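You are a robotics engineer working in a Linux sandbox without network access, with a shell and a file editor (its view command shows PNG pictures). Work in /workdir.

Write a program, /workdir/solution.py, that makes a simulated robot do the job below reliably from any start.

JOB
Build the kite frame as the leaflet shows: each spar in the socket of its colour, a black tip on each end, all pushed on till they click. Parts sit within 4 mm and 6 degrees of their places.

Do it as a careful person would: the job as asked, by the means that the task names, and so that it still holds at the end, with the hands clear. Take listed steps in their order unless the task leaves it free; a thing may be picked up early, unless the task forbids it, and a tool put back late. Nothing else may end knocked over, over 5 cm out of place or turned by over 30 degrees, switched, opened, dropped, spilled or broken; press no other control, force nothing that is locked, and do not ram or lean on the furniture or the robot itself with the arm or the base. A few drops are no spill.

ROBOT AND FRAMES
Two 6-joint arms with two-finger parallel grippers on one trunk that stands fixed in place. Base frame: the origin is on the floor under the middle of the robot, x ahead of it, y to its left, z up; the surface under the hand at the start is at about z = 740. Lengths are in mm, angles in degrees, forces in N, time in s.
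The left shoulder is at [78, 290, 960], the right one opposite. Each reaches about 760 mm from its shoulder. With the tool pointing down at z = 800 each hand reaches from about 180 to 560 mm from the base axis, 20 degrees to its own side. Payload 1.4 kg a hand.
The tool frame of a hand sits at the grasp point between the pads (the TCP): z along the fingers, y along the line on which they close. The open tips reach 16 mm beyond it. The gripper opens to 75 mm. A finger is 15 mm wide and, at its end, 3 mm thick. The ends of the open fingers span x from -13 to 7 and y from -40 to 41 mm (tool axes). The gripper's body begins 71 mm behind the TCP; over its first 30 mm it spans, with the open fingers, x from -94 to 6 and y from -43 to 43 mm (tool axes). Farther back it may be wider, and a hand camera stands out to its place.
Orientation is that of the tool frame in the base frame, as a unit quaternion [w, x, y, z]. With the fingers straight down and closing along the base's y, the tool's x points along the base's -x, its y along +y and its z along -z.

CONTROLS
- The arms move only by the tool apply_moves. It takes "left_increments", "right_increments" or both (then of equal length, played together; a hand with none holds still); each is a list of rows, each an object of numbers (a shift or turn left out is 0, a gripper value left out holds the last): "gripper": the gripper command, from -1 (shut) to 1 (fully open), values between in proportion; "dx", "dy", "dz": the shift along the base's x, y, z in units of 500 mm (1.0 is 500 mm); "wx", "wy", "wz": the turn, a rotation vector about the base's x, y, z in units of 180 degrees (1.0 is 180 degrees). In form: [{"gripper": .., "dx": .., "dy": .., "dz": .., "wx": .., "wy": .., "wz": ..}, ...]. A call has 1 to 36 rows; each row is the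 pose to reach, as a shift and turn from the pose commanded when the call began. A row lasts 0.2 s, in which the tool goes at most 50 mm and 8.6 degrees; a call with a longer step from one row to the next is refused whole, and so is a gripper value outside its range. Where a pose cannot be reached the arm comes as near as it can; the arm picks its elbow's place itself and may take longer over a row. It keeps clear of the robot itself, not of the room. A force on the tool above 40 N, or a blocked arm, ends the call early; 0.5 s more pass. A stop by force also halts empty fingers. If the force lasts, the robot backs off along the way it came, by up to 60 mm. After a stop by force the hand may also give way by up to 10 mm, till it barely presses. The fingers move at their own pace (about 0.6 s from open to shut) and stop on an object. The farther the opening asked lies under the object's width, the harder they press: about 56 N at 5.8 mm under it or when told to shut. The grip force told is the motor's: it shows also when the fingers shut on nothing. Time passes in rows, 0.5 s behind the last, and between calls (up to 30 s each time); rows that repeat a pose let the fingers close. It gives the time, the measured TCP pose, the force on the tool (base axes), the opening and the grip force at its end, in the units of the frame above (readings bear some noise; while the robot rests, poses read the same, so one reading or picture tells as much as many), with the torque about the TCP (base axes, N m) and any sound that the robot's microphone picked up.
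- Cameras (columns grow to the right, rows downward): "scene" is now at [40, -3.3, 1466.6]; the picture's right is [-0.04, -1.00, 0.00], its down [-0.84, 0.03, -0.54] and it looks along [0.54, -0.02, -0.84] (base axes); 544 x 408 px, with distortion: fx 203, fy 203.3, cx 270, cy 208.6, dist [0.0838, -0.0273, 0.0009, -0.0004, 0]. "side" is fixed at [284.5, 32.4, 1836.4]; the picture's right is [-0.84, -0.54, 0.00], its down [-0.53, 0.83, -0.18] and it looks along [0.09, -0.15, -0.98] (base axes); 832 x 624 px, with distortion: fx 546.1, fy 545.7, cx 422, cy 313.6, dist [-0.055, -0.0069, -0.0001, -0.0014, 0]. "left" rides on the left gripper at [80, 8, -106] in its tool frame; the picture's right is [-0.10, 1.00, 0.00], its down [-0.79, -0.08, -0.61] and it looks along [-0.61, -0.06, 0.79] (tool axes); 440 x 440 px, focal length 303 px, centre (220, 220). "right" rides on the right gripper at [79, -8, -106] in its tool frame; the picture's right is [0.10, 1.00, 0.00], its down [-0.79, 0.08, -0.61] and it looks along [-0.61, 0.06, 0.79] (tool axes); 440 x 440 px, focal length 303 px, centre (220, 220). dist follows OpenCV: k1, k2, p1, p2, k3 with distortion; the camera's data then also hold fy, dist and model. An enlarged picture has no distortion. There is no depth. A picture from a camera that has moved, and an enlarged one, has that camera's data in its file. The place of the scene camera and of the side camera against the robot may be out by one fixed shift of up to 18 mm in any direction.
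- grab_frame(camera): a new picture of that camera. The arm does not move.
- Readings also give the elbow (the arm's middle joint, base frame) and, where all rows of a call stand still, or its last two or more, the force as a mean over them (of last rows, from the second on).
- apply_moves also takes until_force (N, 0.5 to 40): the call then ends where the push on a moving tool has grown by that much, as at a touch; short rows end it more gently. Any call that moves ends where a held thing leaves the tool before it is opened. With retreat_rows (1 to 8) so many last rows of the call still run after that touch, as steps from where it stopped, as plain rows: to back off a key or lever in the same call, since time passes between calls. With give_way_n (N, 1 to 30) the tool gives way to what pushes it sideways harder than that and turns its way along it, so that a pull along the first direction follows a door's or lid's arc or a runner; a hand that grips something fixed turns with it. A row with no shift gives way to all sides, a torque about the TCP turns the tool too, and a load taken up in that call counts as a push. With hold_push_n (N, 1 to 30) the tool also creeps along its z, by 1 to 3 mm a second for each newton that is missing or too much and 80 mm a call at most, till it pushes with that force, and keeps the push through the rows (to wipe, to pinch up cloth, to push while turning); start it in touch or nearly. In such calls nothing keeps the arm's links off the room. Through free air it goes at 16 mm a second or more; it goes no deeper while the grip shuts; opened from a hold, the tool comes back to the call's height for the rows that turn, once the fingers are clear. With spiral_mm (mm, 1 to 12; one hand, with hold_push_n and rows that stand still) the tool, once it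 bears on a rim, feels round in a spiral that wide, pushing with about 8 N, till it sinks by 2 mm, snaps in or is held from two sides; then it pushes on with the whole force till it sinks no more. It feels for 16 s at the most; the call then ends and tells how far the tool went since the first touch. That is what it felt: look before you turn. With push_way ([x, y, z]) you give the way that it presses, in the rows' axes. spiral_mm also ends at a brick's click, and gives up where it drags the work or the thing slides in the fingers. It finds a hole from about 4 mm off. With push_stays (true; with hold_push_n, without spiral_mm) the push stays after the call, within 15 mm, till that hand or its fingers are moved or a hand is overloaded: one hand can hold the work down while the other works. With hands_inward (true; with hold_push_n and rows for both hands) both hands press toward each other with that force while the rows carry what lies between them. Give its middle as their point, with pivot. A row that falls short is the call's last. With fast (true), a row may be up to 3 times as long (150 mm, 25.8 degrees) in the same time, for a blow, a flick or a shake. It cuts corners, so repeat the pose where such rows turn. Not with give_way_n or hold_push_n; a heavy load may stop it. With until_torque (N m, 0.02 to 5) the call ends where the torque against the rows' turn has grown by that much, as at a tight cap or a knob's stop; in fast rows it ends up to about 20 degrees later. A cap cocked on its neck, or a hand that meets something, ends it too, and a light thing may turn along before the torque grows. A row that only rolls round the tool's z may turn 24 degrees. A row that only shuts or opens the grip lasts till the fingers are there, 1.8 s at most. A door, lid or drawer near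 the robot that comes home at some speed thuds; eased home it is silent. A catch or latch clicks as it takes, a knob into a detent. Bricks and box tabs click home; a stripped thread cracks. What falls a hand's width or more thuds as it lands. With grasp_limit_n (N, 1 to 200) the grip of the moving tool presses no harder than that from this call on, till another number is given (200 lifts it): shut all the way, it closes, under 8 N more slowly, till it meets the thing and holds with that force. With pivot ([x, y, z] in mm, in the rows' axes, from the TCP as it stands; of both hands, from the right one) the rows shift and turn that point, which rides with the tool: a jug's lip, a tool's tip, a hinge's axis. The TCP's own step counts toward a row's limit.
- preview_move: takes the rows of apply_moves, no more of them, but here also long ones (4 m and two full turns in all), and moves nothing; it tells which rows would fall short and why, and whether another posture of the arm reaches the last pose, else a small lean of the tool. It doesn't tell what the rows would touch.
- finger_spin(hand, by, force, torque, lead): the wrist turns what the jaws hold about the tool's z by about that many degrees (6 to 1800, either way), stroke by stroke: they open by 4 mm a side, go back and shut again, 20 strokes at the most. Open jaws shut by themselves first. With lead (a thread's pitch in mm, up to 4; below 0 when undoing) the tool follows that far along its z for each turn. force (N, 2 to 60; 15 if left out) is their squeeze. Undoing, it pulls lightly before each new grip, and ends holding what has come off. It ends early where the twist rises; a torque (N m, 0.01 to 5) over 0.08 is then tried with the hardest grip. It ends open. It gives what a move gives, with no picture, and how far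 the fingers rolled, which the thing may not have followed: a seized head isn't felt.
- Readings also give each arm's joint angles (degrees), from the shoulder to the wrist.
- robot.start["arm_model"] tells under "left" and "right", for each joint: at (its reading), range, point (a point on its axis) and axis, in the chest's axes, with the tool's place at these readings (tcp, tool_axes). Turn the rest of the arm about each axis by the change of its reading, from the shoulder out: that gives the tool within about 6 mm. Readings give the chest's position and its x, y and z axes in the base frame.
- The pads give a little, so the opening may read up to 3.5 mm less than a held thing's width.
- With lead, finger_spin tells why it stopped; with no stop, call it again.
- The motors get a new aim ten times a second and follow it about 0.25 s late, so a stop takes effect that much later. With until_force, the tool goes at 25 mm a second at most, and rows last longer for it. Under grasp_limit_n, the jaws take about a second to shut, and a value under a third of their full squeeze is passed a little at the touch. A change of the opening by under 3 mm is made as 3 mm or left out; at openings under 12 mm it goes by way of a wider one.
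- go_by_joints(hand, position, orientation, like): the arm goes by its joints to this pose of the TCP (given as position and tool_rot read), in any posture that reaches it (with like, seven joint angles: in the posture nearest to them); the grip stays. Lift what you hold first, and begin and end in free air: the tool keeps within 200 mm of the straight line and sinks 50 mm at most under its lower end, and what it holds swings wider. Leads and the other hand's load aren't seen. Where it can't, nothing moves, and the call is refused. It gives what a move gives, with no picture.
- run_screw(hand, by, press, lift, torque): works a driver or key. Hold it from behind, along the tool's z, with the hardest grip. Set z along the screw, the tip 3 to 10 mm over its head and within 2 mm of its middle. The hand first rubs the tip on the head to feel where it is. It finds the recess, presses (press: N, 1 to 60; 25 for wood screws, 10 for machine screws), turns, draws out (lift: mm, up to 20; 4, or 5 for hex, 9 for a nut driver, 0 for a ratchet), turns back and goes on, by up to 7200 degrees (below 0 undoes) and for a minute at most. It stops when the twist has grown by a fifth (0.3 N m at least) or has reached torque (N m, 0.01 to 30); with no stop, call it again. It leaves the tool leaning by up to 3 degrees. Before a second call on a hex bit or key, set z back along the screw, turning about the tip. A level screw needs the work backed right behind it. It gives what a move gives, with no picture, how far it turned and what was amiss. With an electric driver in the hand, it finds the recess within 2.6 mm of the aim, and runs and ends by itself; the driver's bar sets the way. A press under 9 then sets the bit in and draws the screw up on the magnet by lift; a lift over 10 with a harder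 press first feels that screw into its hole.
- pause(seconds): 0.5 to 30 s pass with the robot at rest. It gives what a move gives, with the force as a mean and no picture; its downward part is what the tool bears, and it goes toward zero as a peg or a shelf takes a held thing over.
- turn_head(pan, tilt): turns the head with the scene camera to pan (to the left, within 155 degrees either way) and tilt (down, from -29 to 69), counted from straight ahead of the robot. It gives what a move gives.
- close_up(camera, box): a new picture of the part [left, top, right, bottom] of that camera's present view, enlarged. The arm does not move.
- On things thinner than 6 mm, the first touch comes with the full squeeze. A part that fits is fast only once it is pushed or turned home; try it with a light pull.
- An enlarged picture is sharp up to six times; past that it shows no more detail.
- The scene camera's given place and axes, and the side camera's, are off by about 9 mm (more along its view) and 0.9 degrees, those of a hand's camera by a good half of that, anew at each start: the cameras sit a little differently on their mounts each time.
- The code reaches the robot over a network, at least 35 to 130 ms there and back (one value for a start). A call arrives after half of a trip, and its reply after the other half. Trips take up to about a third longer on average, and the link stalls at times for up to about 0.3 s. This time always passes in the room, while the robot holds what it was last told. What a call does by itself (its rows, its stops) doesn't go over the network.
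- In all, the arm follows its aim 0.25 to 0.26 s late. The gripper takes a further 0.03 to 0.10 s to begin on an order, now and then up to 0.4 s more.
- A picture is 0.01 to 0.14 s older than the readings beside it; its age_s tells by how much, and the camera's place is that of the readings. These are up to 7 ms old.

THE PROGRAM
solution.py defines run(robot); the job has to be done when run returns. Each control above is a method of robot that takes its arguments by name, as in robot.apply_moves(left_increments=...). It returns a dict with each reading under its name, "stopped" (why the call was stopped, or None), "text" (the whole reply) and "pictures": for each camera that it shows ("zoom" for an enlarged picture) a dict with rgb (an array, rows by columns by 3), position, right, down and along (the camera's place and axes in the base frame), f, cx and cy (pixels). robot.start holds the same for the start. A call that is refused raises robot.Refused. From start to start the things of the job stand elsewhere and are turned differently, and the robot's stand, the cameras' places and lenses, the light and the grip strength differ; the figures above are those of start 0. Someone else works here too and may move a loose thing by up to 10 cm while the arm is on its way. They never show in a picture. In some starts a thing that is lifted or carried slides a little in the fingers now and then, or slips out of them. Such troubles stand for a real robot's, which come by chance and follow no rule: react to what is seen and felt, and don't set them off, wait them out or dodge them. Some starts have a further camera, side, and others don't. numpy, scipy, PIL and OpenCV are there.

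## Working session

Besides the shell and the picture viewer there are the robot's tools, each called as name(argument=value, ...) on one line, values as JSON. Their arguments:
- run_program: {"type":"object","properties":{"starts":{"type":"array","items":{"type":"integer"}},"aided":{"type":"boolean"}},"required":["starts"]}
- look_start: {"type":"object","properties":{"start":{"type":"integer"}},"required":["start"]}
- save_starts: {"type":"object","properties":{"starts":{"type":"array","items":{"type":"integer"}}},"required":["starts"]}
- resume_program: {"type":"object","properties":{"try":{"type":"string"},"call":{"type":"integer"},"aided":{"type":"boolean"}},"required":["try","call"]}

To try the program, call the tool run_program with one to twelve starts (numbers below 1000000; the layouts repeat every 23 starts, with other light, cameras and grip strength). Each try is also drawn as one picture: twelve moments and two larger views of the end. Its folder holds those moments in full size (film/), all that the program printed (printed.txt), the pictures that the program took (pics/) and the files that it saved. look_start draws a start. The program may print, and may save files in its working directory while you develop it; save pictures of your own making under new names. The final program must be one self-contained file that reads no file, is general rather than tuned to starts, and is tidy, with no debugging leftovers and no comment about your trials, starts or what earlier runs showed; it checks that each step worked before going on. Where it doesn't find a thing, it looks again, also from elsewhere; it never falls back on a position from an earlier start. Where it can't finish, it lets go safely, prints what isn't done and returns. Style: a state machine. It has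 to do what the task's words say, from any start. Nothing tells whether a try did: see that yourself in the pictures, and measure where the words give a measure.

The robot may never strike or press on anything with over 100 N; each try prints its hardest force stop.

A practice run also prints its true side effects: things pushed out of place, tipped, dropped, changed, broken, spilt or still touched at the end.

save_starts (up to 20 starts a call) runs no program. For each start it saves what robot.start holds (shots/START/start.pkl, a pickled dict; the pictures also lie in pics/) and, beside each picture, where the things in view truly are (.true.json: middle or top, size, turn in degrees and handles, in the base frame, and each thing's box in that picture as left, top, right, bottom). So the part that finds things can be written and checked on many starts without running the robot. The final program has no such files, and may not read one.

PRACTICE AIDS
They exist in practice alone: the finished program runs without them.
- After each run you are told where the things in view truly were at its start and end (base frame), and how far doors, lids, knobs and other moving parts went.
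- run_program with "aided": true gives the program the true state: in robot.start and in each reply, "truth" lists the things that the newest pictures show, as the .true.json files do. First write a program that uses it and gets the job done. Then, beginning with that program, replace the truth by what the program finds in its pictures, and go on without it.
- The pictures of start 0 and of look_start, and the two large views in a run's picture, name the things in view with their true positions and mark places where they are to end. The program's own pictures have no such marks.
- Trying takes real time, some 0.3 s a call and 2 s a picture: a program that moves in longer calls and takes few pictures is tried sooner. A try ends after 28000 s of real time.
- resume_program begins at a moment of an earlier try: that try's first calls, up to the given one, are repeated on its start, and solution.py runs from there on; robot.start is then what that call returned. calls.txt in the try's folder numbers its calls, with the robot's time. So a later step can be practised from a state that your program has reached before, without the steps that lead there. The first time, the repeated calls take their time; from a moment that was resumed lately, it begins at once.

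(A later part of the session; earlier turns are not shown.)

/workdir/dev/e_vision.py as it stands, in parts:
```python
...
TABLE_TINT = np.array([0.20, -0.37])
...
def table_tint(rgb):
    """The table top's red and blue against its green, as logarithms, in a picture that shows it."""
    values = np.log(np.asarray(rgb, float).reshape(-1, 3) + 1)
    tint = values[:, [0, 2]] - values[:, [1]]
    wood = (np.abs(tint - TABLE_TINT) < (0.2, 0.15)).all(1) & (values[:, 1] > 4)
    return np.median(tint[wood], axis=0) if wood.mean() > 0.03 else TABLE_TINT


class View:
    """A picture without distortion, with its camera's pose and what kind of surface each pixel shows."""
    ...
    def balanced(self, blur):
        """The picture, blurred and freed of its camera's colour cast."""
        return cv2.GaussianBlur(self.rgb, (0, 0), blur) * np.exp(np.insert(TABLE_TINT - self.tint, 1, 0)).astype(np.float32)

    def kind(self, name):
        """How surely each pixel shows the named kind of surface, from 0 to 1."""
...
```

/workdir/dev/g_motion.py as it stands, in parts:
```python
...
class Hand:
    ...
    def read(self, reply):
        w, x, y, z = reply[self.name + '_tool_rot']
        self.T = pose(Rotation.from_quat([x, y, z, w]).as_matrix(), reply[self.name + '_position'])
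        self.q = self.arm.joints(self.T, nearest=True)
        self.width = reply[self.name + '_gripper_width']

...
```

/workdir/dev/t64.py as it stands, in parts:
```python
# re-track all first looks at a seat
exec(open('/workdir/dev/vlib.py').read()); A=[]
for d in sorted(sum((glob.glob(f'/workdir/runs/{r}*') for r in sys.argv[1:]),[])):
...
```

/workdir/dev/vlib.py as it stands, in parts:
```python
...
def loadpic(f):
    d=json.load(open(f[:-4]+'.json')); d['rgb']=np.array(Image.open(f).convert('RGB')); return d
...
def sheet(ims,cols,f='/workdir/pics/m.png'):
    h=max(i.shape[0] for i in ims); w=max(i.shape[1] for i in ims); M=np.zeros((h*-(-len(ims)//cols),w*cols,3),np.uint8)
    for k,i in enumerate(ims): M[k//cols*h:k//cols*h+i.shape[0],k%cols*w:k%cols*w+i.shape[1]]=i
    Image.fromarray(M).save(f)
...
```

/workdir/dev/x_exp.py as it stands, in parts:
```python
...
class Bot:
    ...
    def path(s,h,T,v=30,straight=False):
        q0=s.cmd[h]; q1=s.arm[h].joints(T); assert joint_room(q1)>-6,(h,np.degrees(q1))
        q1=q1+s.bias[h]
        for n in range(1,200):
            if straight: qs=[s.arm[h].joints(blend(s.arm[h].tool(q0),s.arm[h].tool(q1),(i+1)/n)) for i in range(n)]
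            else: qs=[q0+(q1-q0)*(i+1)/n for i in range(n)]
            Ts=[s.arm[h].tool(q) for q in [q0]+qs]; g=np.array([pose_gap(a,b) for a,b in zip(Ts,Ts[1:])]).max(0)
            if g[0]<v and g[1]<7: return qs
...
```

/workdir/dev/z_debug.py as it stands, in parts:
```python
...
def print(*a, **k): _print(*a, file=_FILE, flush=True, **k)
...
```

run_program(starts=[163,164,165,166,167,168,169,170,171,172,173,174])

```text
start 163: the program ran to its end; ended at 858 s after 445 calls; force stops 0; side effects: none; picture: runs/036_start163/film.png
truly, at the start (base frame, mm): centre cross middle [511.0, 92.0, 757.0], turned 126.0 degrees; yellow spar middle [521.0, -275.0, 759.0], turned -74.0 degrees; spar tip middle [583.0, 273.0, 761.0], turned 27.0 degrees; blue spar middle [520.0, -239.0, 759.0], turned -74.0 degrees; spar tip middle [470.0, -409.0, 761.0], turned -28.0 degrees; red spar middle [510.0, -207.0, 759.0], turned -74.0 degrees; spar tip middle [622.0, 293.0, 761.0], turned 27.0 degrees; green spar middle [539.0, -305.0, 759.0], turned -74.0 degrees; spar tip middle [509.0, -429.0, 761.0], turned -28.0 degrees; tip board middle [489.0, -419.0, 748.0], turned -118.0 degrees; tip board middle [602.0, 282.0, 748.0], turned -63.0 degrees; spar rest middle [516.0, -258.0, 750.0], turned -74.0 degrees
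truly, at the end (base frame, mm): centre cross middle [407.0, 278.0, 757.0], turned -48.0 degrees; yellow spar middle [357.0, 333.0, 748.0], turned 42.0 degrees; spar tip middle [317.0, 376.0, 748.0], turned 42.0 degrees; blue spar middle [499.0, 177.0, 748.0], turned -138.0 degrees; spar tip middle [275.0, 158.0, 748.0], turned 132.0 degrees; red spar middle [478.0, 343.0, 748.0], turned 132.0 degrees; spar tip middle [581.0, 87.0, 747.0], turned -137.0 degrees; green spar middle [335.0, 213.0, 748.0], turned 132.0 degrees; spar tip middle [538.0, 398.0, 748.0], turned -48.0 degrees; tip board middle [488.0, -417.0, 748.0], turned -117.0 degrees; spar rest middle [516.0, -258.0, 750.0], turned -74.0 degrees; tip board middle [602.0, 281.0, 748.0], turned -63.0 degrees
The kite frame is built.

start 164: the program ran to its end; ended at 877 s after 448 calls; force stops 0; side effects: none; picture: runs/036_start164/film.png
truly, at the start (base frame, mm): centre cross middle [472.0, 199.0, 757.0], turned 151.0 degrees; yellow spar middle [629.0, -189.0, 759.0], turned -67.0 degrees; spar tip middle [682.0, 425.0, 761.0], turned -38.0 degrees; blue spar middle [624.0, -154.0, 759.0], turned -67.0 degrees; spar tip middle [435.0, -254.0, 761.0], turned -15.0 degrees; red spar middle [611.0, -123.0, 759.0], turned -67.0 degrees; spar tip middle [716.0, 398.0, 761.0], turned -38.0 degrees; green spar middle [650.0, -217.0, 759.0], turned -67.0 degrees; spar tip middle [478.0, -265.0, 761.0], turned -15.0 degrees; tip board middle [455.0, -260.0, 748.0], turned -105.0 degrees
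truly, at the end (base frame, mm): centre cross middle [424.0, 135.0, 757.0], turned 33.0 degrees; yellow spar middle [362.0, 94.0, 748.0], turned -57.0 degrees; spar tip middle [640.0, 277.0, 747.0], turned -56.0 degrees; blue spar middle [539.0, 210.0, 748.0], turned 124.0 degrees; spar tip middle [522.0, -14.0, 748.0], turned -147.0 degrees; red spar middle [371.0, 216.0, 748.0], turned -147.0 degrees; spar tip middle [313.0, 62.0, 748.0], turned 123.0 degrees; green spar middle [477.0, 54.0, 748.0], turned -147.0 degrees; spar tip middle [327.0, 284.0, 748.0], turned 33.0 degrees; tip board middle [455.0, -259.0, 748.0], turned -105.0 degrees
The kite frame is built.

start 165: the program ran to its end; ended at 895 s after 446 calls; force stops 0; side effects: none; picture: runs/036_start165/film.png
truly, at the start (base frame, mm): centre cross middle [560.0, 129.0, 757.0], turned -8.0 degrees; yellow spar middle [470.0, -46.0, 759.0], turned -77.0 degrees; spar tip middle [546.0, 377.0, 761.0], turned 26.0 degrees; blue spar middle [471.0, -11.0, 759.0], turned -77.0 degrees; spar tip middle [598.0, -257.0, 761.0], turned 28.0 degrees; red spar middle [463.0, 22.0, 759.0], turned -77.0 degrees; spar tip middle [585.0, 397.0, 761.0], turned 26.0 degrees; green spar middle [486.0, -77.0, 759.0], turned -77.0 degrees; spar tip middle [636.0, -236.0, 761.0], turned 28.0 degrees; tip board middle [565.0, 386.0, 748.0], turned -63.0 degrees; spar rest middle [466.0, -29.0, 750.0], turned -77.0 degrees; tip board middle [617.0, -248.0, 748.0], turned -62.0 degrees
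truly, at the end (base frame, mm): centre cross middle [424.0, 298.0, 757.0], turned -3.0 degrees; yellow spar middle [350.0, 301.0, 748.0], turned -93.0 degrees; spar tip middle [682.0, 285.0, 747.0], turned -93.0 degrees; blue spar middle [561.0, 291.0, 748.0], turned 87.0 degrees; spar tip middle [415.0, 120.0, 748.0], turned 177.0 degrees; red spar middle [429.0, 394.0, 748.0], turned 177.0 degrees; spar tip middle [291.0, 304.0, 748.0], turned 87.0 degrees; green spar middle [419.0, 201.0, 748.0], turned 177.0 degrees; spar tip middle [433.0, 475.0, 748.0], turned -3.0 degrees; tip board middle [564.0, 383.0, 748.0], turned -63.0 degrees; tip board middle [617.0, -249.0, 748.0], turned -63.0 degrees
The kite frame is built.

start 166: the program ran to its end; ended at 863 s after 438 calls; force stops 0; side effects: none; picture: runs/036_start166/film.png
truly, at the start (base frame, mm): centre cross middle [423.0, 20.0, 757.0], turned -149.0 degrees; yellow spar middle [475.0, -197.0, 759.0], turned -68.0 degrees; spar tip middle [439.0, 366.0, 761.0], turned -31.0 degrees; blue spar middle [471.0, -162.0, 759.0], turned -68.0 degrees; spar tip middle [447.0, -396.0, 761.0], turned 3.0 degrees; red spar middle [458.0, -131.0, 759.0], turned -68.0 degrees; spar tip middle [477.0, 343.0, 761.0], turned -31.0 degrees; green spar middle [497.0, -225.0, 759.0], turned -68.0 degrees; spar tip middle [491.0, -393.0, 761.0], turned 3.0 degrees; tip board middle [468.0, -396.0, 748.0], turned -87.0 degrees; spar rest middle [469.0, -181.0, 750.0], turned -68.0 degrees; tip board middle [457.0, 354.0, 748.0], turned -121.0 degrees
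truly, at the end (base frame, mm): centre cross middle [441.0, 117.0, 757.0], turned 42.0 degrees; yellow spar middle [386.0, 67.0, 748.0], turned -48.0 degrees; spar tip middle [632.0, 291.0, 747.0], turned -47.0 degrees; blue spar middle [542.0, 209.0, 748.0], turned 133.0 degrees; spar tip middle [561.0, -14.0, 748.0], turned -138.0 degrees; red spar middle [376.0, 188.0, 748.0], turned -137.0 degrees; spar tip middle [343.0, 27.0, 748.0], turned 132.0 degrees; green spar middle [506.0, 46.0, 748.0], turned -138.0 degrees; spar tip middle [321.0, 249.0, 748.0], turned 42.0 degrees; tip board middle [457.0, 355.0, 748.0], turned -121.0 degrees; tip board middle [466.0, -394.0, 748.0], turned -86.0 degrees; spar rest middle [469.0, -181.0, 750.0], turned -67.0 degrees
The kite frame is built.

start 167: the program ran to its end; ended at 925 s after 467 calls; force stops 0; side effects: none; picture: runs/036_start167/film.png
truly, at the start (base frame, mm): centre cross middle [476.0, -104.0, 757.0], turned -157.0 degrees; yellow spar middle [455.0, -287.0, 759.0], turned -92.0 degrees; spar tip middle [620.0, 283.0, 761.0], turned -33.0 degrees; blue spar middle [465.0, -253.0, 759.0], turned -92.0 degrees; spar tip middle [524.0, -421.0, 761.0], turned -34.0 degrees; red spar middle [466.0, -219.0, 759.0], turned -92.0 degrees; spar tip middle [657.0, 260.0, 761.0], turned -33.0 degrees; green spar middle [463.0, -321.0, 759.0], turned -92.0 degrees; spar tip middle [560.0, -446.0, 761.0], turned -34.0 degrees; spar rest middle [455.0, -269.0, 750.0], turned -92.0 degrees; tip board middle [540.0, -434.0, 748.0], turned -124.0 degrees; tip board middle [637.0, 271.0, 748.0], turned -123.0 degrees
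truly, at the end (base frame, mm): centre cross middle [426.0, 235.0, 757.0], turned -29.0 degrees; yellow spar middle [361.0, 271.0, 748.0], turned -119.0 degrees; spar tip middle [309.0, 300.0, 748.0], turned 61.0 degrees; blue spar middle [545.0, 168.0, 748.0], turned 61.0 degrees; spar tip middle [339.0, 80.0, 748.0], turned 151.0 degrees; red spar middle [473.0, 319.0, 748.0], turned 151.0 degrees; spar tip middle [651.0, 109.0, 747.0], turned -119.0 degrees; green spar middle [378.0, 151.0, 748.0], turned 150.0 degrees; spar tip middle [513.0, 390.0, 748.0], turned -29.0 degrees; spar rest middle [455.0, -279.0, 750.0], turned -92.0 degrees; tip board middle [538.0, -435.0, 748.0], turned -124.0 degrees
The kite frame is built.

start 168: the program ran to its end; ended at 904 s after 469 calls; force stops 0; side effects: none; picture: runs/036_start168/film.png
truly, at the start (base frame, mm): centre cross middle [514.0, 402.0, 757.0], turned 2.0 degrees; yellow spar middle [611.0, -284.0, 759.0], turned -103.0 degrees; spar tip middle [450.0, 275.0, 761.0], turned -16.0 degrees; blue spar middle [627.0, -253.0, 759.0], turned -103.0 degrees; spar tip middle [472.0, -426.0, 761.0], turned 34.0 degrees; red spar middle [635.0, -220.0, 759.0], turned -103.0 degrees; spar tip middle [493.0, 263.0, 761.0], turned -16.0 degrees; green spar middle [612.0, -319.0, 759.0], turned -103.0 degrees; spar tip middle [508.0, -401.0, 761.0], turned 34.0 degrees; tip board middle [490.0, -415.0, 748.0], turned -55.0 degrees; tip board middle [470.0, 268.0, 748.0], turned -105.0 degrees; spar rest middle [615.0, -267.0, 750.0], turned -103.0 degrees
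truly, at the end (base frame, mm): centre cross middle [406.0, 102.0, 757.0], turned 14.0 degrees; yellow spar middle [335.0, 83.0, 748.0], turned -76.0 degrees; spar tip middle [656.0, 166.0, 747.0], turned -76.0 degrees; blue spar middle [539.0, 136.0, 748.0], turned 105.0 degrees; spar tip middle [451.0, -71.0, 748.0], turned -166.0 degrees; red spar middle [382.0, 195.0, 748.0], turned -165.0 degrees; spar tip middle [277.0, 69.0, 748.0], turned 104.0 degrees; green spar middle [431.0, 8.0, 748.0], turned -166.0 degrees; spar tip middle [362.0, 274.0, 748.0], turned 14.0 degrees; tip board middle [489.0, -415.0, 748.0], turned -56.0 degrees; tip board middle [469.0, 268.0, 748.0], turned -105.0 degrees; spar rest middle [614.0, -268.0, 750.0], turned -102.0 degrees
pick: the tip does not lie as expected
inspect: the tip is not where it was seen
The kite frame is built.

start 169: the program ran to its end; ended at 878 s after 447 calls; force stops 0; side effects: none; picture: runs/036_start169/film.png
truly, at the start (base frame, mm): centre cross middle [464.0, 402.0, 757.0], turned -155.0 degrees; yellow spar middle [505.0, -33.0, 759.0], turned -59.0 degrees; spar tip middle [570.0, 460.0, 761.0], turned 0.0 degrees; blue spar middle [495.0, 1.0, 759.0], turned -59.0 degrees; spar tip middle [374.0, -262.0, 761.0], turned -2.0 degrees; red spar middle [478.0, 30.0, 759.0], turned -59.0 degrees; spar tip middle [614.0, 460.0, 761.0], turned 0.0 degrees; green spar middle [530.0, -57.0, 759.0], turned -59.0 degrees; spar tip middle [418.0, -264.0, 761.0], turned -2.0 degrees; tip board middle [395.0, -264.0, 748.0], turned -92.0 degrees; spar rest middle [496.0, -18.0, 750.0], turned -59.0 degrees; tip board middle [591.0, 459.0, 748.0], turned -89.0 degrees
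truly, at the end (base frame, mm): centre cross middle [385.0, 383.0, 757.0], turned -14.0 degrees; yellow spar middle [313.0, 402.0, 748.0], turned -105.0 degrees; spar tip middle [256.0, 416.0, 748.0], turned 76.0 degrees; blue spar middle [518.0, 350.0, 748.0], turned 76.0 degrees; spar tip middle [341.0, 211.0, 748.0], turned 166.0 degrees; red spar middle [409.0, 477.0, 748.0], turned 166.0 degrees; spar tip middle [635.0, 320.0, 747.0], turned -104.0 degrees; green spar middle [361.0, 290.0, 748.0], turned 165.0 degrees; spar tip middle [429.0, 556.0, 748.0], turned -14.0 degrees; tip board middle [394.0, -263.0, 748.0], turned -92.0 degrees; tip board middle [590.0, 457.0, 748.0], turned -90.0 degrees
The kite frame is built.

start 170: the program ran to its end; ended at 842 s after 425 calls; force stops 0; side effects: none; picture: runs/036_start170/film.png
truly, at the start (base frame, mm): centre cross middle [519.0, 279.0, 757.0], turned 26.0 degrees; yellow spar middle [597.0, -261.0, 759.0], turned -91.0 degrees; spar tip middle [627.0, 279.0, 761.0], turned -4.0 degrees; blue spar middle [606.0, -228.0, 759.0], turned -91.0 degrees; spar tip middle [603.0, -387.0, 761.0], turned 32.0 degrees; red spar middle [607.0, -194.0, 759.0], turned -91.0 degrees; spar tip middle [671.0, 277.0, 761.0], turned -4.0 degrees; green spar middle [605.0, -296.0, 759.0], turned -91.0 degrees; spar tip middle [640.0, -363.0, 761.0], turned 32.0 degrees; tip board middle [621.0, -376.0, 748.0], turned -58.0 degrees; spar rest middle [597.0, -244.0, 750.0], turned -91.0 degrees
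truly, at the end (base frame, mm): centre cross middle [445.0, 239.0, 757.0], turned -32.0 degrees; yellow spar middle [382.0, 279.0, 748.0], turned -122.0 degrees; spar tip middle [663.0, 101.0, 747.0], turned -122.0 degrees; blue spar middle [560.0, 166.0, 748.0], turned 58.0 degrees; spar tip middle [349.0, 88.0, 748.0], turned 148.0 degrees; red spar middle [496.0, 321.0, 748.0], turned 148.0 degrees; spar tip middle [332.0, 310.0, 748.0], turned 58.0 degrees; green spar middle [393.0, 157.0, 748.0], turned 147.0 degrees; spar tip middle [540.0, 390.0, 748.0], turned -32.0 degrees; tip board middle [620.0, -376.0, 748.0], turned -55.0 degrees; spar rest middle [597.0, -251.0, 750.0], turned -90.0 degrees
The kite frame is built.

start 171: the program ran to its end; ended at 881 s after 446 calls; force stops 0; side effects: none; picture: runs/036_start171/film.png
truly, at the start (base frame, mm): centre cross middle [575.0, 227.0, 757.0], turned 154.0 degrees; yellow spar middle [565.0, -273.0, 759.0], turned -80.0 degrees; spar tip middle [446.0, 203.0, 761.0], turned 8.0 degrees; blue spar middle [569.0, -238.0, 759.0], turned -80.0 degrees; spar tip middle [482.0, -410.0, 761.0], turned 14.0 degrees; red spar middle [563.0, -204.0, 759.0], turned -80.0 degrees; spar tip middle [489.0, 209.0, 761.0], turned 8.0 degrees; green spar middle [580.0, -305.0, 759.0], turned -80.0 degrees; spar tip middle [525.0, -399.0, 761.0], turned 14.0 degrees; tip board middle [503.0, -405.0, 748.0], turned -75.0 degrees; tip board middle [467.0, 205.0, 748.0], turned -82.0 degrees; spar rest middle [562.0, -256.0, 750.0], turned -80.0 degrees
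truly, at the end (base frame, mm): centre cross middle [386.0, 64.0, 757.0], turned 14.0 degrees; yellow spar middle [314.0, 46.0, 748.0], turned 104.0 degrees; spar tip middle [257.0, 32.0, 748.0], turned 104.0 degrees; blue spar middle [519.0, 96.0, 748.0], turned 104.0 degrees; spar tip middle [429.0, -110.0, 748.0], turned -166.0 degrees; red spar middle [363.0, 157.0, 748.0], turned -166.0 degrees; spar tip middle [637.0, 125.0, 747.0], turned -75.0 degrees; green spar middle [409.0, -30.0, 748.0], turned -166.0 degrees; spar tip middle [344.0, 237.0, 748.0], turned 14.0 degrees; tip board middle [502.0, -407.0, 748.0], turned -76.0 degrees; tip board middle [467.0, 204.0, 748.0], turned -81.0 degrees; spar rest middle [564.0, -264.0, 750.0], turned -80.0 degrees
The kite frame is built.

start 172: the program ran to its end; ended at 1265 s after 716 calls; force stops 0; side effects: none; picture: runs/036_start172/film.png
truly, at the start (base frame, mm): centre cross middle [502.0, 298.0, 757.0], turned 21.0 degrees; yellow spar middle [547.0, -195.0, 759.0], turned -94.0 degrees; spar tip middle [508.0, 404.0, 761.0], turned -20.0 degrees; blue spar middle [558.0, -162.0, 759.0], turned -94.0 degrees; spar tip middle [504.0, -389.0, 761.0], turned -32.0 degrees; red spar middle [560.0, -128.0, 759.0], turned -94.0 degrees; spar tip middle [550.0, 389.0, 761.0], turned -20.0 degrees; green spar middle [553.0, -230.0, 759.0], turned -94.0 degrees; spar tip middle [542.0, -412.0, 761.0], turned -32.0 degrees; tip board middle [522.0, -401.0, 748.0], turned -122.0 degrees; tip board middle [528.0, 395.0, 748.0], turned -110.0 degrees; spar rest middle [548.0, -178.0, 750.0], turned -94.0 degrees
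truly, at the end (base frame, mm): centre cross middle [406.0, 66.0, 757.0], turned -106.0 degrees; yellow spar middle [427.0, 137.0, 748.0], turned -16.0 degrees; spar tip middle [443.0, 193.0, 748.0], turned -16.0 degrees; blue spar middle [368.0, -66.0, 748.0], turned -16.0 degrees; spar tip middle [273.0, -114.0, 747.0], turned -49.0 degrees; red spar middle [499.0, 38.0, 748.0], turned 74.0 degrees; spar tip middle [334.0, -182.0, 747.0], turned 164.0 degrees; green spar middle [313.0, 93.0, 748.0], turned 74.0 degrees; spar tip middle [539.0, -411.0, 761.0], turned -33.0 degrees; tip board middle [519.0, -400.0, 748.0], turned -123.0 degrees; tip board middle [527.0, 396.0, 748.0], turned -110.0 degrees; spar rest middle [548.0, -173.0, 750.0], turned -94.0 degrees
pick: the tip does not lie as expected
inspect: the tip is not where it was seen
pick: the tip does not lie as expected
inspect: the tip is not where it was seen
inspect: the tip is not where it was seen
inspect: the tip is not where it was seen
inspect: the tip is not where it was seen
inspect: the tip is not where it was seen
pick: the tip does not lie as expected
inspect: the tip is not where it was seen
present: the tip does not sit right in the fingers
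pick: the tip does not lie as expected
pick: the tip does not lie as expected
pick: the tip does not lie as expected
inspect: the tip is not where it was seen
inspect: the tip is not where it was seen
inspect: the tip is not where it was seen
inspect: the tip is not where it was seen
inspect: the tip is not where it was seen
inspect: the tip is not where it was seen
inspect: the tip is not where it was seen
inspect: the tip is not where it was seen
Not done: tip of the green spar, tip of the red spar

start 173: the program ran to its end; ended at 885 s after 443 calls; force stops 0; side effects: none; picture: runs/036_start173/film.png
truly, at the start (base frame, mm): centre cross middle [418.0, 244.0, 757.0], turned 115.0 degrees; yellow spar middle [590.0, -248.0, 759.0], turned -62.0 degrees; spar tip middle [596.0, 167.0, 761.0], turned 30.0 degrees; blue spar middle [582.0, -214.0, 759.0], turned -62.0 degrees; spar tip middle [472.0, -455.0, 761.0], turned 34.0 degrees; red spar middle [566.0, -184.0, 759.0], turned -62.0 degrees; spar tip middle [634.0, 189.0, 761.0], turned 30.0 degrees; green spar middle [614.0, -274.0, 759.0], turned -62.0 degrees; spar tip middle [508.0, -430.0, 761.0], turned 34.0 degrees; tip board middle [614.0, 177.0, 748.0], turned -60.0 degrees; tip board middle [490.0, -444.0, 748.0], turned -56.0 degrees
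truly, at the end (base frame, mm): centre cross middle [364.0, 241.0, 757.0], turned 27.0 degrees; yellow spar middle [298.0, 207.0, 748.0], turned -63.0 degrees; spar tip middle [594.0, 358.0, 747.0], turned -63.0 degrees; blue spar middle [486.0, 303.0, 748.0], turned 117.0 degrees; spar tip middle [445.0, 82.0, 748.0], turned -153.0 degrees; red spar middle [320.0, 327.0, 748.0], turned -153.0 degrees; spar tip middle [245.0, 180.0, 748.0], turned 117.0 degrees; green spar middle [408.0, 154.0, 748.0], turned -154.0 degrees; spar tip middle [283.0, 399.0, 748.0], turned 27.0 degrees; tip board middle [488.0, -444.0, 748.0], turned -55.0 degrees; spar rest middle [582.0, -234.0, 750.0], turned -61.0 degrees
pick: a pose is out of reach
The kite frame is built.

start 174: the program ran to its end; ended at 1007 s after 507 calls; force stops 0; side effects: none; picture: runs/036_start174/film.png
truly, at the start (base frame, mm): centre cross middle [442.0, -51.0, 757.0], turned -32.0 degrees; yellow spar middle [448.0, -256.0, 759.0], turned -96.0 degrees; spar tip middle [405.0, 397.0, 761.0], turned -19.0 degrees; blue spar middle [460.0, -223.0, 759.0], turned -96.0 degrees; spar tip middle [635.0, -331.0, 761.0], turned -24.0 degrees; red spar middle [463.0, -190.0, 759.0], turned -96.0 degrees; spar tip middle [446.0, 383.0, 761.0], turned -19.0 degrees; green spar middle [453.0, -291.0, 759.0], turned -96.0 degrees; spar tip middle [675.0, -349.0, 761.0], turned -24.0 degrees; spar rest middle [449.0, -239.0, 750.0], turned -96.0 degrees; tip board middle [424.0, 389.0, 748.0], turned -108.0 degrees
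truly, at the end (base frame, mm): centre cross middle [461.0, 118.0, 757.0], turned -121.0 degrees; yellow spar middle [500.0, 181.0, 748.0], turned 148.0 degrees; spar tip middle [530.0, 231.0, 748.0], turned 149.0 degrees; blue spar middle [390.0, 1.0, 748.0], turned -31.0 degrees; spar tip middle [309.0, 211.0, 748.0], turned 59.0 degrees; red spar middle [543.0, 67.0, 748.0], turned 59.0 degrees; spar tip middle [326.0, -102.0, 747.0], turned 149.0 degrees; green spar middle [378.0, 168.0, 748.0], turned 58.0 degrees; spar tip middle [613.0, 25.0, 748.0], turned -121.0 degrees; tip board middle [424.0, 391.0, 748.0], turned -109.0 degrees; spar rest middle [449.0, -239.0, 750.0], turned -96.0 degrees
press: the part has not clicked
The kite frame is built.
```

```bash
cd /workdir; cp solution.py dev/bak/solution_036.py; ls runs/036_start172/pics | wc -l; ls runs/036_start172/pics | tail -30 | tr '\n' ' '; echo; tail -30 runs/036_start172/calls.txt | cut -c1-150; cat dev/vlib.py | head -70
```

```text
710
747_zoom.json 747_zoom.png 748_zoom.json 748_zoom.png 749_zoom.json 749_zoom.png 750_zoom.json 750_zoom.png 751_zoom.json 751_zoom.png 752_zoom.json 752_zoom.png 753_zoom.json 753_zoom.png 754_zoom.json 754_zoom.png 755_zoom.json 755_zoom.png 756_zoom.json 756_zoom.png 758_right.json 758_right.png 759_zoom.json 759_zoom.png 760_zoom.json 760_zoom.png 763_zoom.json 763_zoom.png 764_zoom.json 764_zoom.png 
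687 1217.2 s grab_frame
688 1217.3 s close_up
689 1219.7 s close_up
690 1224.4 s apply_moves
691 1227.3 s apply_moves
692 1227.4 s close_up
693 1227.8 s close_up
694 1228.0 s close_up
695 1228.3 s close_up
696 1228.6 s close_up
697 1228.9 s close_up
698 1229.1 s close_up
699 1229.5 s close_up
700 1229.7 s close_up
701 1230.0 s close_up
702 1235.3 s apply_moves
703 1235.5 s grab_frame
704 1235.7 s close_up
705 1238.6 s close_up
706 1242.6 s apply_moves
707 1245.4 s apply_moves
708 1245.6 s close_up
709 1245.9 s close_up
710 1252.7 s apply_moves
711 1254.0 s apply_moves
712 1255.0 s apply_moves
713 1258.1 s apply_moves
714 1259.3 s apply_moves
715 1261.3 s apply_moves
716 1264.6 s apply_moves
import json,pickle,glob,time,sys,os
for f in ('a_kin','b_body','c_parts','d_shapes','e_vision','f_calib','f_find','g_motion','h_plans'): exec(open(f'/workdir/dev/{f}.py').read())
from PIL import Image
np.set_printoptions(precision=2,suppress=True,linewidth=200)
def loadpic(f):
    d=json.load(open(f[:-4]+'.json')); d['rgb']=np.array(Image.open(f).convert('RGB')); return d
def draw(view,items,others=(),s=2,gam=.7):
    im=cv2.resize(((view.rgb/255)**gam*255).astype(np.uint8),None,fx=s,fy=s,interpolation=cv2.INTER_CUBIC)
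    C=inverse(view.T)
    for shape,T,col in items:
        o=Outline(view,shape,C@T,[(a,C@b) for a,b in others]); px,n=o.seen(view,C@T)
        for p,k in zip(px,o.outer):
            cv2.circle(im,tuple(int(round(x)) for x in ((p+.5)*s-.5)*4),4,col if k else (255,255,0),-1,cv2.LINE_AA,2)
    return im
def sheet(ims,cols,f='/workdir/pics/m.png'):
    h=max(i.shape[0] for i in ims); w=max(i.shape[1] for i in ims); M=np.zeros((h*-(-len(ims)//cols),w*cols,3),np.uint8)
    for k,i in enumerate(ims): M[k//cols*h:k//cols*h+i.shape[0],k%cols*w:k%cols*w+i.shape[1]]=i
    Image.fromarray(M).save(f)
def toolT(r,h):
    q=r[h+'_tool_rot']; return pose(Rotation.from_quat([q[1],q[2],q[3],q[0]]).as_matrix(),r[h+'_position'])
def dirn(a): return turn(EZ,a)@EX
def resid(v,shape,T,others=(),acc=None):
    """per-edge residual in mm (outward positive), keyed by (kind,s,r,rim/side)"""
    C=inverse(v.T); Tc=C@T; o=Outline(v,shape,Tc,[(a,C@b) for a,b in others])
    tg,n,c=find_edges(v,o,Tc,5); px,_=o.seen(v,Tc); m=((tg-px)*n).sum(1)*place(Tc,o.points)[:,2]/v.f
    acc={} if acc is None else acc
    for p,t,k,mi,ci,ou in zip(o.points,o.tangents,o.kinds,m,c,o.outer):
        if ci<.3: continue
        if shape is SHAPES['cross']:
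            R=turn(EZ,-SOCKET_YAW[k]); p=R@p; t=R@t
        r=np.hypot(p[1],p[2])
        key=(str(k),'rim',round(p[0],1),round(r,1),bool(ou)) if abs(t[0])<1e-3 else (str(k),'side',int(p[0]//8*8),round(r*2)/2,bool(ou))
        acc.setdefault(key,[]).append(mi)
    return acc
def presid(acc):
    for k in sorted(acc):
        if len(acc[k])>3: print('   ',[x if not isinstance(x,np.floating) else float(x) for x in k],len(acc[k]),'%.2f +- %.2f'%(np.median(acc[k]),np.std(acc[k])))
def runpic(run,n):
    """picture number n of a run, with the readings before it"""
    log=pickle.load(open(f'/workdir/runs/{run}/log.pkl','rb')); f=glob.glob(f'/workdir/runs/{run}/pics/{n:03d}_*.png')[0]
    return loadpic(f),log
def loadrun(run):
    d=pickle.load(open(glob.glob(f'/workdir/runs/{run}*/tracks.pkl')[0],'rb')); return d['views'],d['tracks']
def mkview(v):
    rgb=cv2.imdecode(v['png'],1); R=v['T'][:3,:3]
    return View(dict(rgb=rgb,right=R[:,0],down=R[:,1],along=R[:,2],position=v['T'][:3,3],f=v['f'],cx=v['centre'][0],cy=v['centre'][1]),v['tint'])
def oth(t): return [(SHAPES[n] if isinstance(n,str) else finger_shape(n),T) for n,T in t['others']]
def showv(V,TR,ns,cols=3,s=1,raw=False):
    ims=[]
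    for n in ns:
        v=mkview(V[n]); im=None; ts=[t for t in TR if t['view']==n]
        if len(ts)>3: ts=[max(ts,key=lambda t:t['support'])]
        im=cv2.resize(((v.rgb/255)**.7*255).astype(np.uint8),None,fx=s,fy=s,interpolation=cv2.INTER_CUBIC); C=inverse(v.T)
        for t in ([] if raw else ts):
            o=Outline(v,SHAPES[t['name']],C@t['T'],[(a,C@b) for a,b in oth(t)]); px,_=o.seen(v,C@t['T'])
            for p,k in zip(px,o.outer): cv2.circle(im,tuple(int(round(x)) for x in ((p+.5)*s-.5)*4),3,(255,0,255) if k else (0,255,255),-1,cv2.LINE_AA,2)
        cv2.putText(im,f"v{n} "+' '.join('%.2f'%t['support'] for t in ts),(3,14),0,.5,(255,255,255),1); ims.append(im)
    sheet(ims,cols)
def zoomv(V,TR,n,k=0,s=2,box=None,T=None,kind=None):
    v=mkview(V[n]); t=[t for t in TR if t['view']==n][k]; C=inverse(v.T)
    base=((v.rgb/255)**.7*255) if kind is None else np.dstack([v.kind(kind)*255]*3)
    im=cv2.resize(base.astype(np.uint8),None,fx=s,fy=s,interpolation=cv2.INTER_CUBIC); T=t['T'] if T is None else T
    o=Outline(v,SHAPES[t['name']],C@T,[(a,C@b) for a,b in oth(t)]); px,_=o.seen(v,C@T)
    for p,ou in zip(px,o.outer): cv2.circle(im,tuple(int(round(x)) for x in ((p+.5)*s-.5)*4),3,(255,0,255) if ou else (0,255,255),-1,cv2.LINE_AA,2)
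    c=(px.min(0)+px.max(0))/2*s if box is None else np.array(box)*s; h=440; w=360
    x0=int(np.clip(c[0]-w//2,0,im.shape[1]-w)); y0=int(np.clip(c[1]-h//2-20,0,im.shape[0]-h-40)); im=im[y0:y0+h+40,x0:x0+w].copy()
    cv2.putText(im,f"v{n} {t['support']:.2f}",(3,14),0,.5,(255,255,255),1); return im
```

View /workdir/runs/036_start172/film.png

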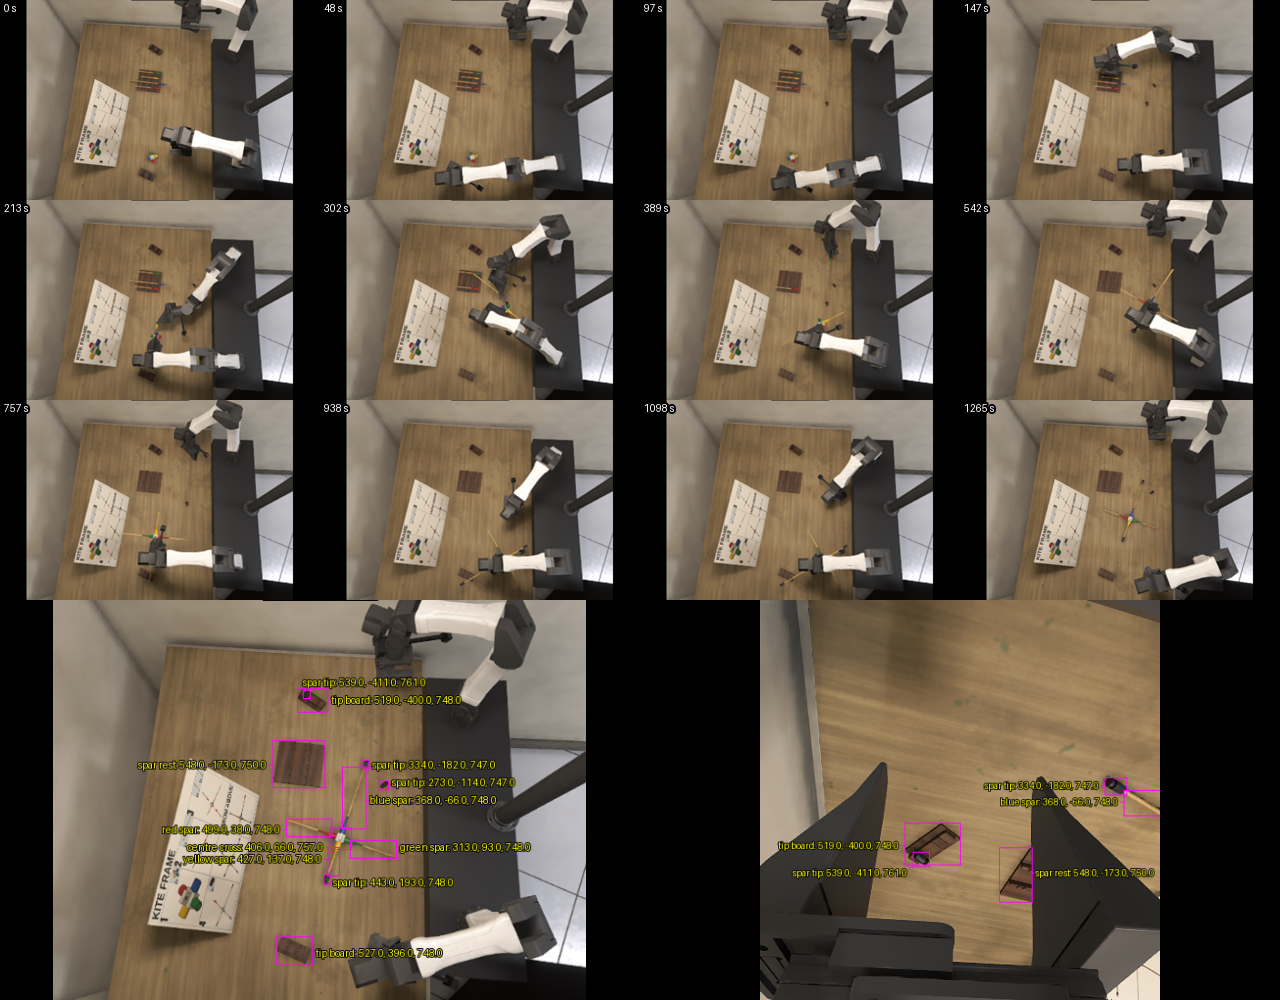

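```bash
cd /workdir; cat > dev/t65.py <<'EOF'
exec(open('/workdir/dev/vlib.py').read())
run=sys.argv[1]; lo,hi=int(sys.argv[2]),int(sys.argv[3])
fs=[]
for f in sorted(glob.glob(f'/workdir/runs/{run}/pics/*_zoom.png')):
    n=int(os.path.basename(f)[:3]); d=json.load(open(f[:-4]+'.json'))
    if lo<=n<=hi and d['position'][2]<1200: fs.append((n,f,d))
print(len(fs),[n for n,_,_ in fs])
ims=[]
for n,f,d in fs[-int(sys.argv[4]):]:
    im=np.array(Image.open(f).convert('RGB').resize((300,300))); cv2.putText(im,str(n),(3,14),0,.5,(255,255,255),1); ims.append(im)
sheet(ims,5)
EOF
python3 dev/t65.py 036_start172 540 770 20
```

```text
36 [543, 545, 550, 551, 566, 568, 570, 584, 586, 588, 593, 605, 607, 612, 614, 619, 621, 623, 625, 640, 645, 646, 661, 662, 677, 678, 694, 695, 710, 711, 726, 727, 743, 744, 759, 760]
```

View /workdir/pics/m.png

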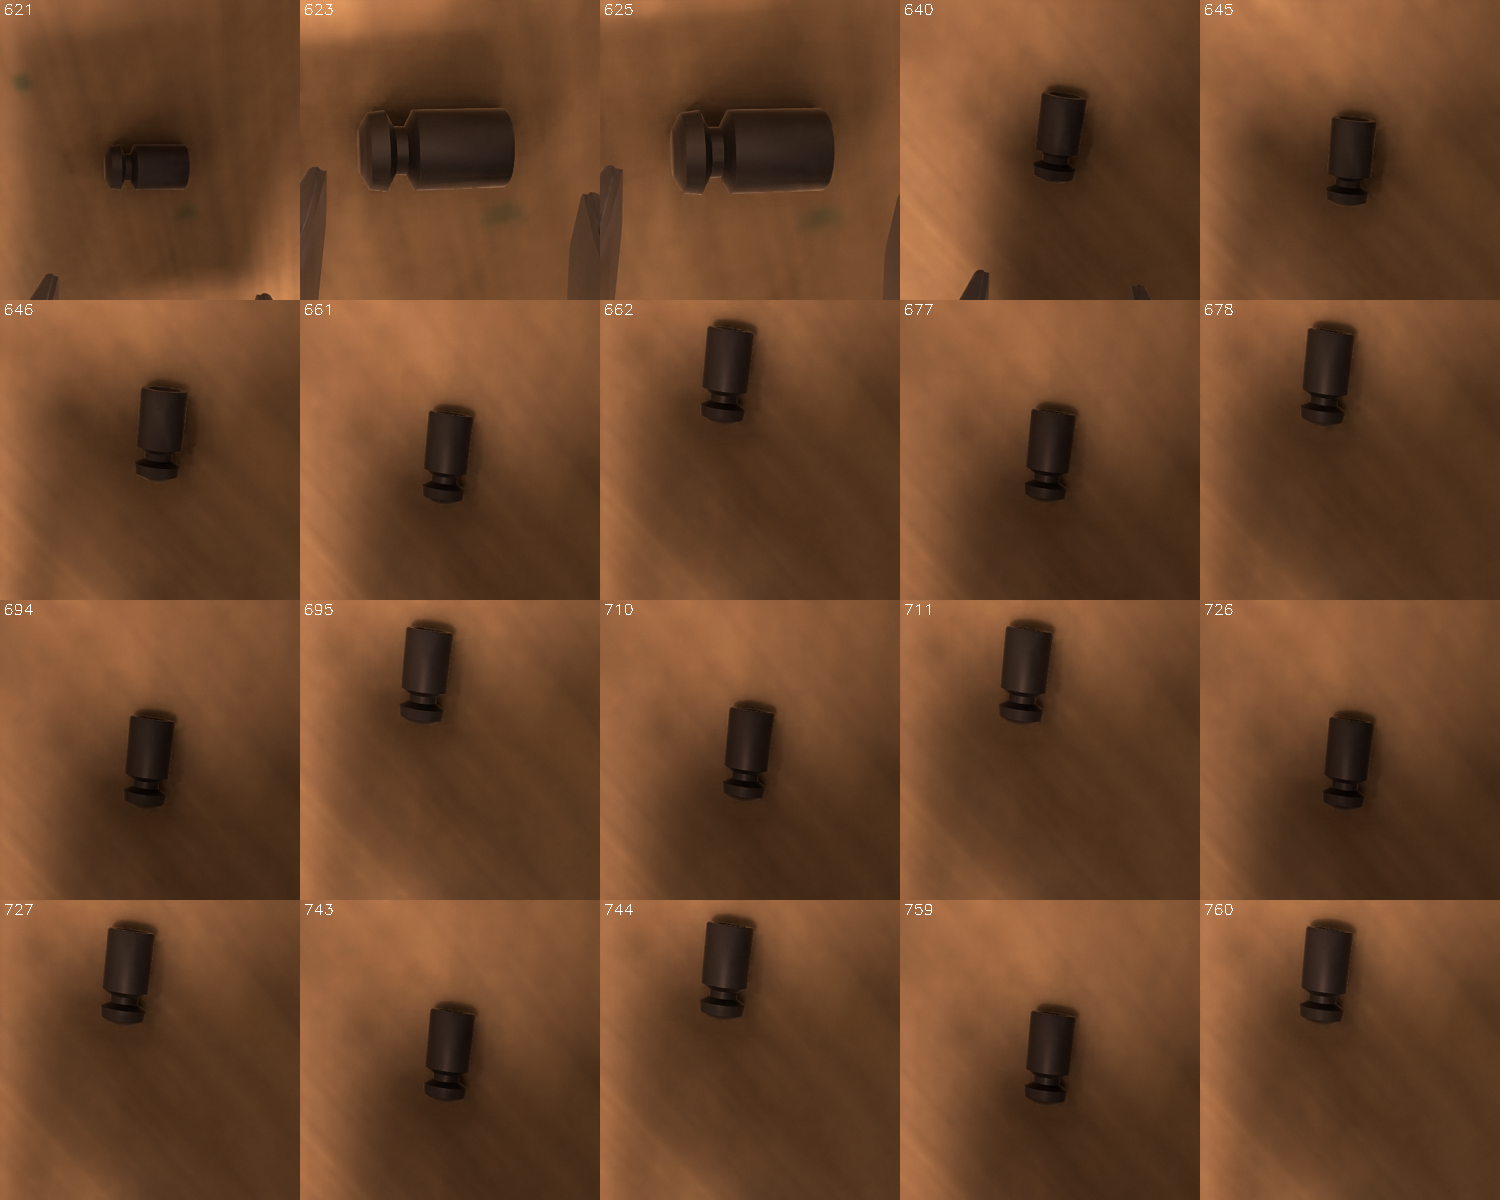

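```bash
cd /workdir; ls runs/036_start172/pics | head -12 | tr '\n' ' '; ls runs/036_start172; cat > dev/t66.py <<'EOF'
exec(open('/workdir/dev/vlib.py').read())
P='/workdir/runs/036_start172/pics/'
f0=glob.glob(P+'000_right.png')
t=table_tint(loadpic(f0[0])['rgb']) if f0 else TABLE_TINT; print('tint',t)
for f in sorted(glob.glob(P+'*_right.png'))[:40:4]:
    rgb=loadpic(f)['rgb']; v=np.log(rgb.reshape(-1,3)+1.0); tt=v[:,[0,2]]-v[:,[1]]
    print(os.path.basename(f), table_tint(rgb), np.median(tt[v[:,1]>4],0))
ims=[]
for n in (621,625,640,645,661,743):
    v=View(loadpic(P+f'{n}_zoom.png'),t)
    ims.append(cv2.resize(np.dstack([v.kind('black')*255]*3).astype(np.uint8),(300,300)))
    dark=cv2.GaussianBlur(v.rgb,(0,0),2); 
    print(n, v.rgb.shape, dark[220,220], np.log(v.balanced(1.4)[220,220]+2)@np.array([[1,1],[0,-1],[-1,0]]))
ims=[np.array(Image.open(f).convert('RGB').resize((300,300))) for f in sorted(glob.glob(P+'000_*.png'))]+ims
sheet(ims,5)
EOF
python3 dev/t66.py
```

```text
000_left.json 000_left.png 000_right.json 000_right.png 000_scene.json 000_scene.png 000_side.json 000_side.png 003_zoom.json 003_zoom.png 004_zoom.json 004_zoom.png calls.txt
film
film.png
pics
printed.txt
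solution.py
tint [ 0.39 -0.43]
000_right.png [ 0.39 -0.43] [ 0.41 -0.44]
197_right.png [ 0.39 -0.44] [ 0.4  -0.44]
342_right.png [ 0.39 -0.44] [ 0.41 -0.46]
408_right.png [ 0.39 -0.44] [ 0.41 -0.45]
565_right.png [ 0.39 -0.45] [ 0.41 -0.46]
660_right.png [ 0.39 -0.45] [ 0.41 -0.46]
725_right.png [ 0.39 -0.45] [ 0.41 -0.46]
621 (440, 440, 3) [28.14 16.94  9.91] [0.7  0.29]
625 (440, 440, 3) [59.74 43.4  34.21] [0.29 0.13]
640 (440, 440, 3) [41.08 28.57 21.88] [0.36 0.17]
645 (440, 440, 3) [49.53 35.84 29.03] [0.27 0.13]
661 (440, 440, 3) [48.33 35.25 29.29] [0.23 0.12]
743 (440, 440, 3) [51.71 37.58 31.04] [0.24 0.12]
```

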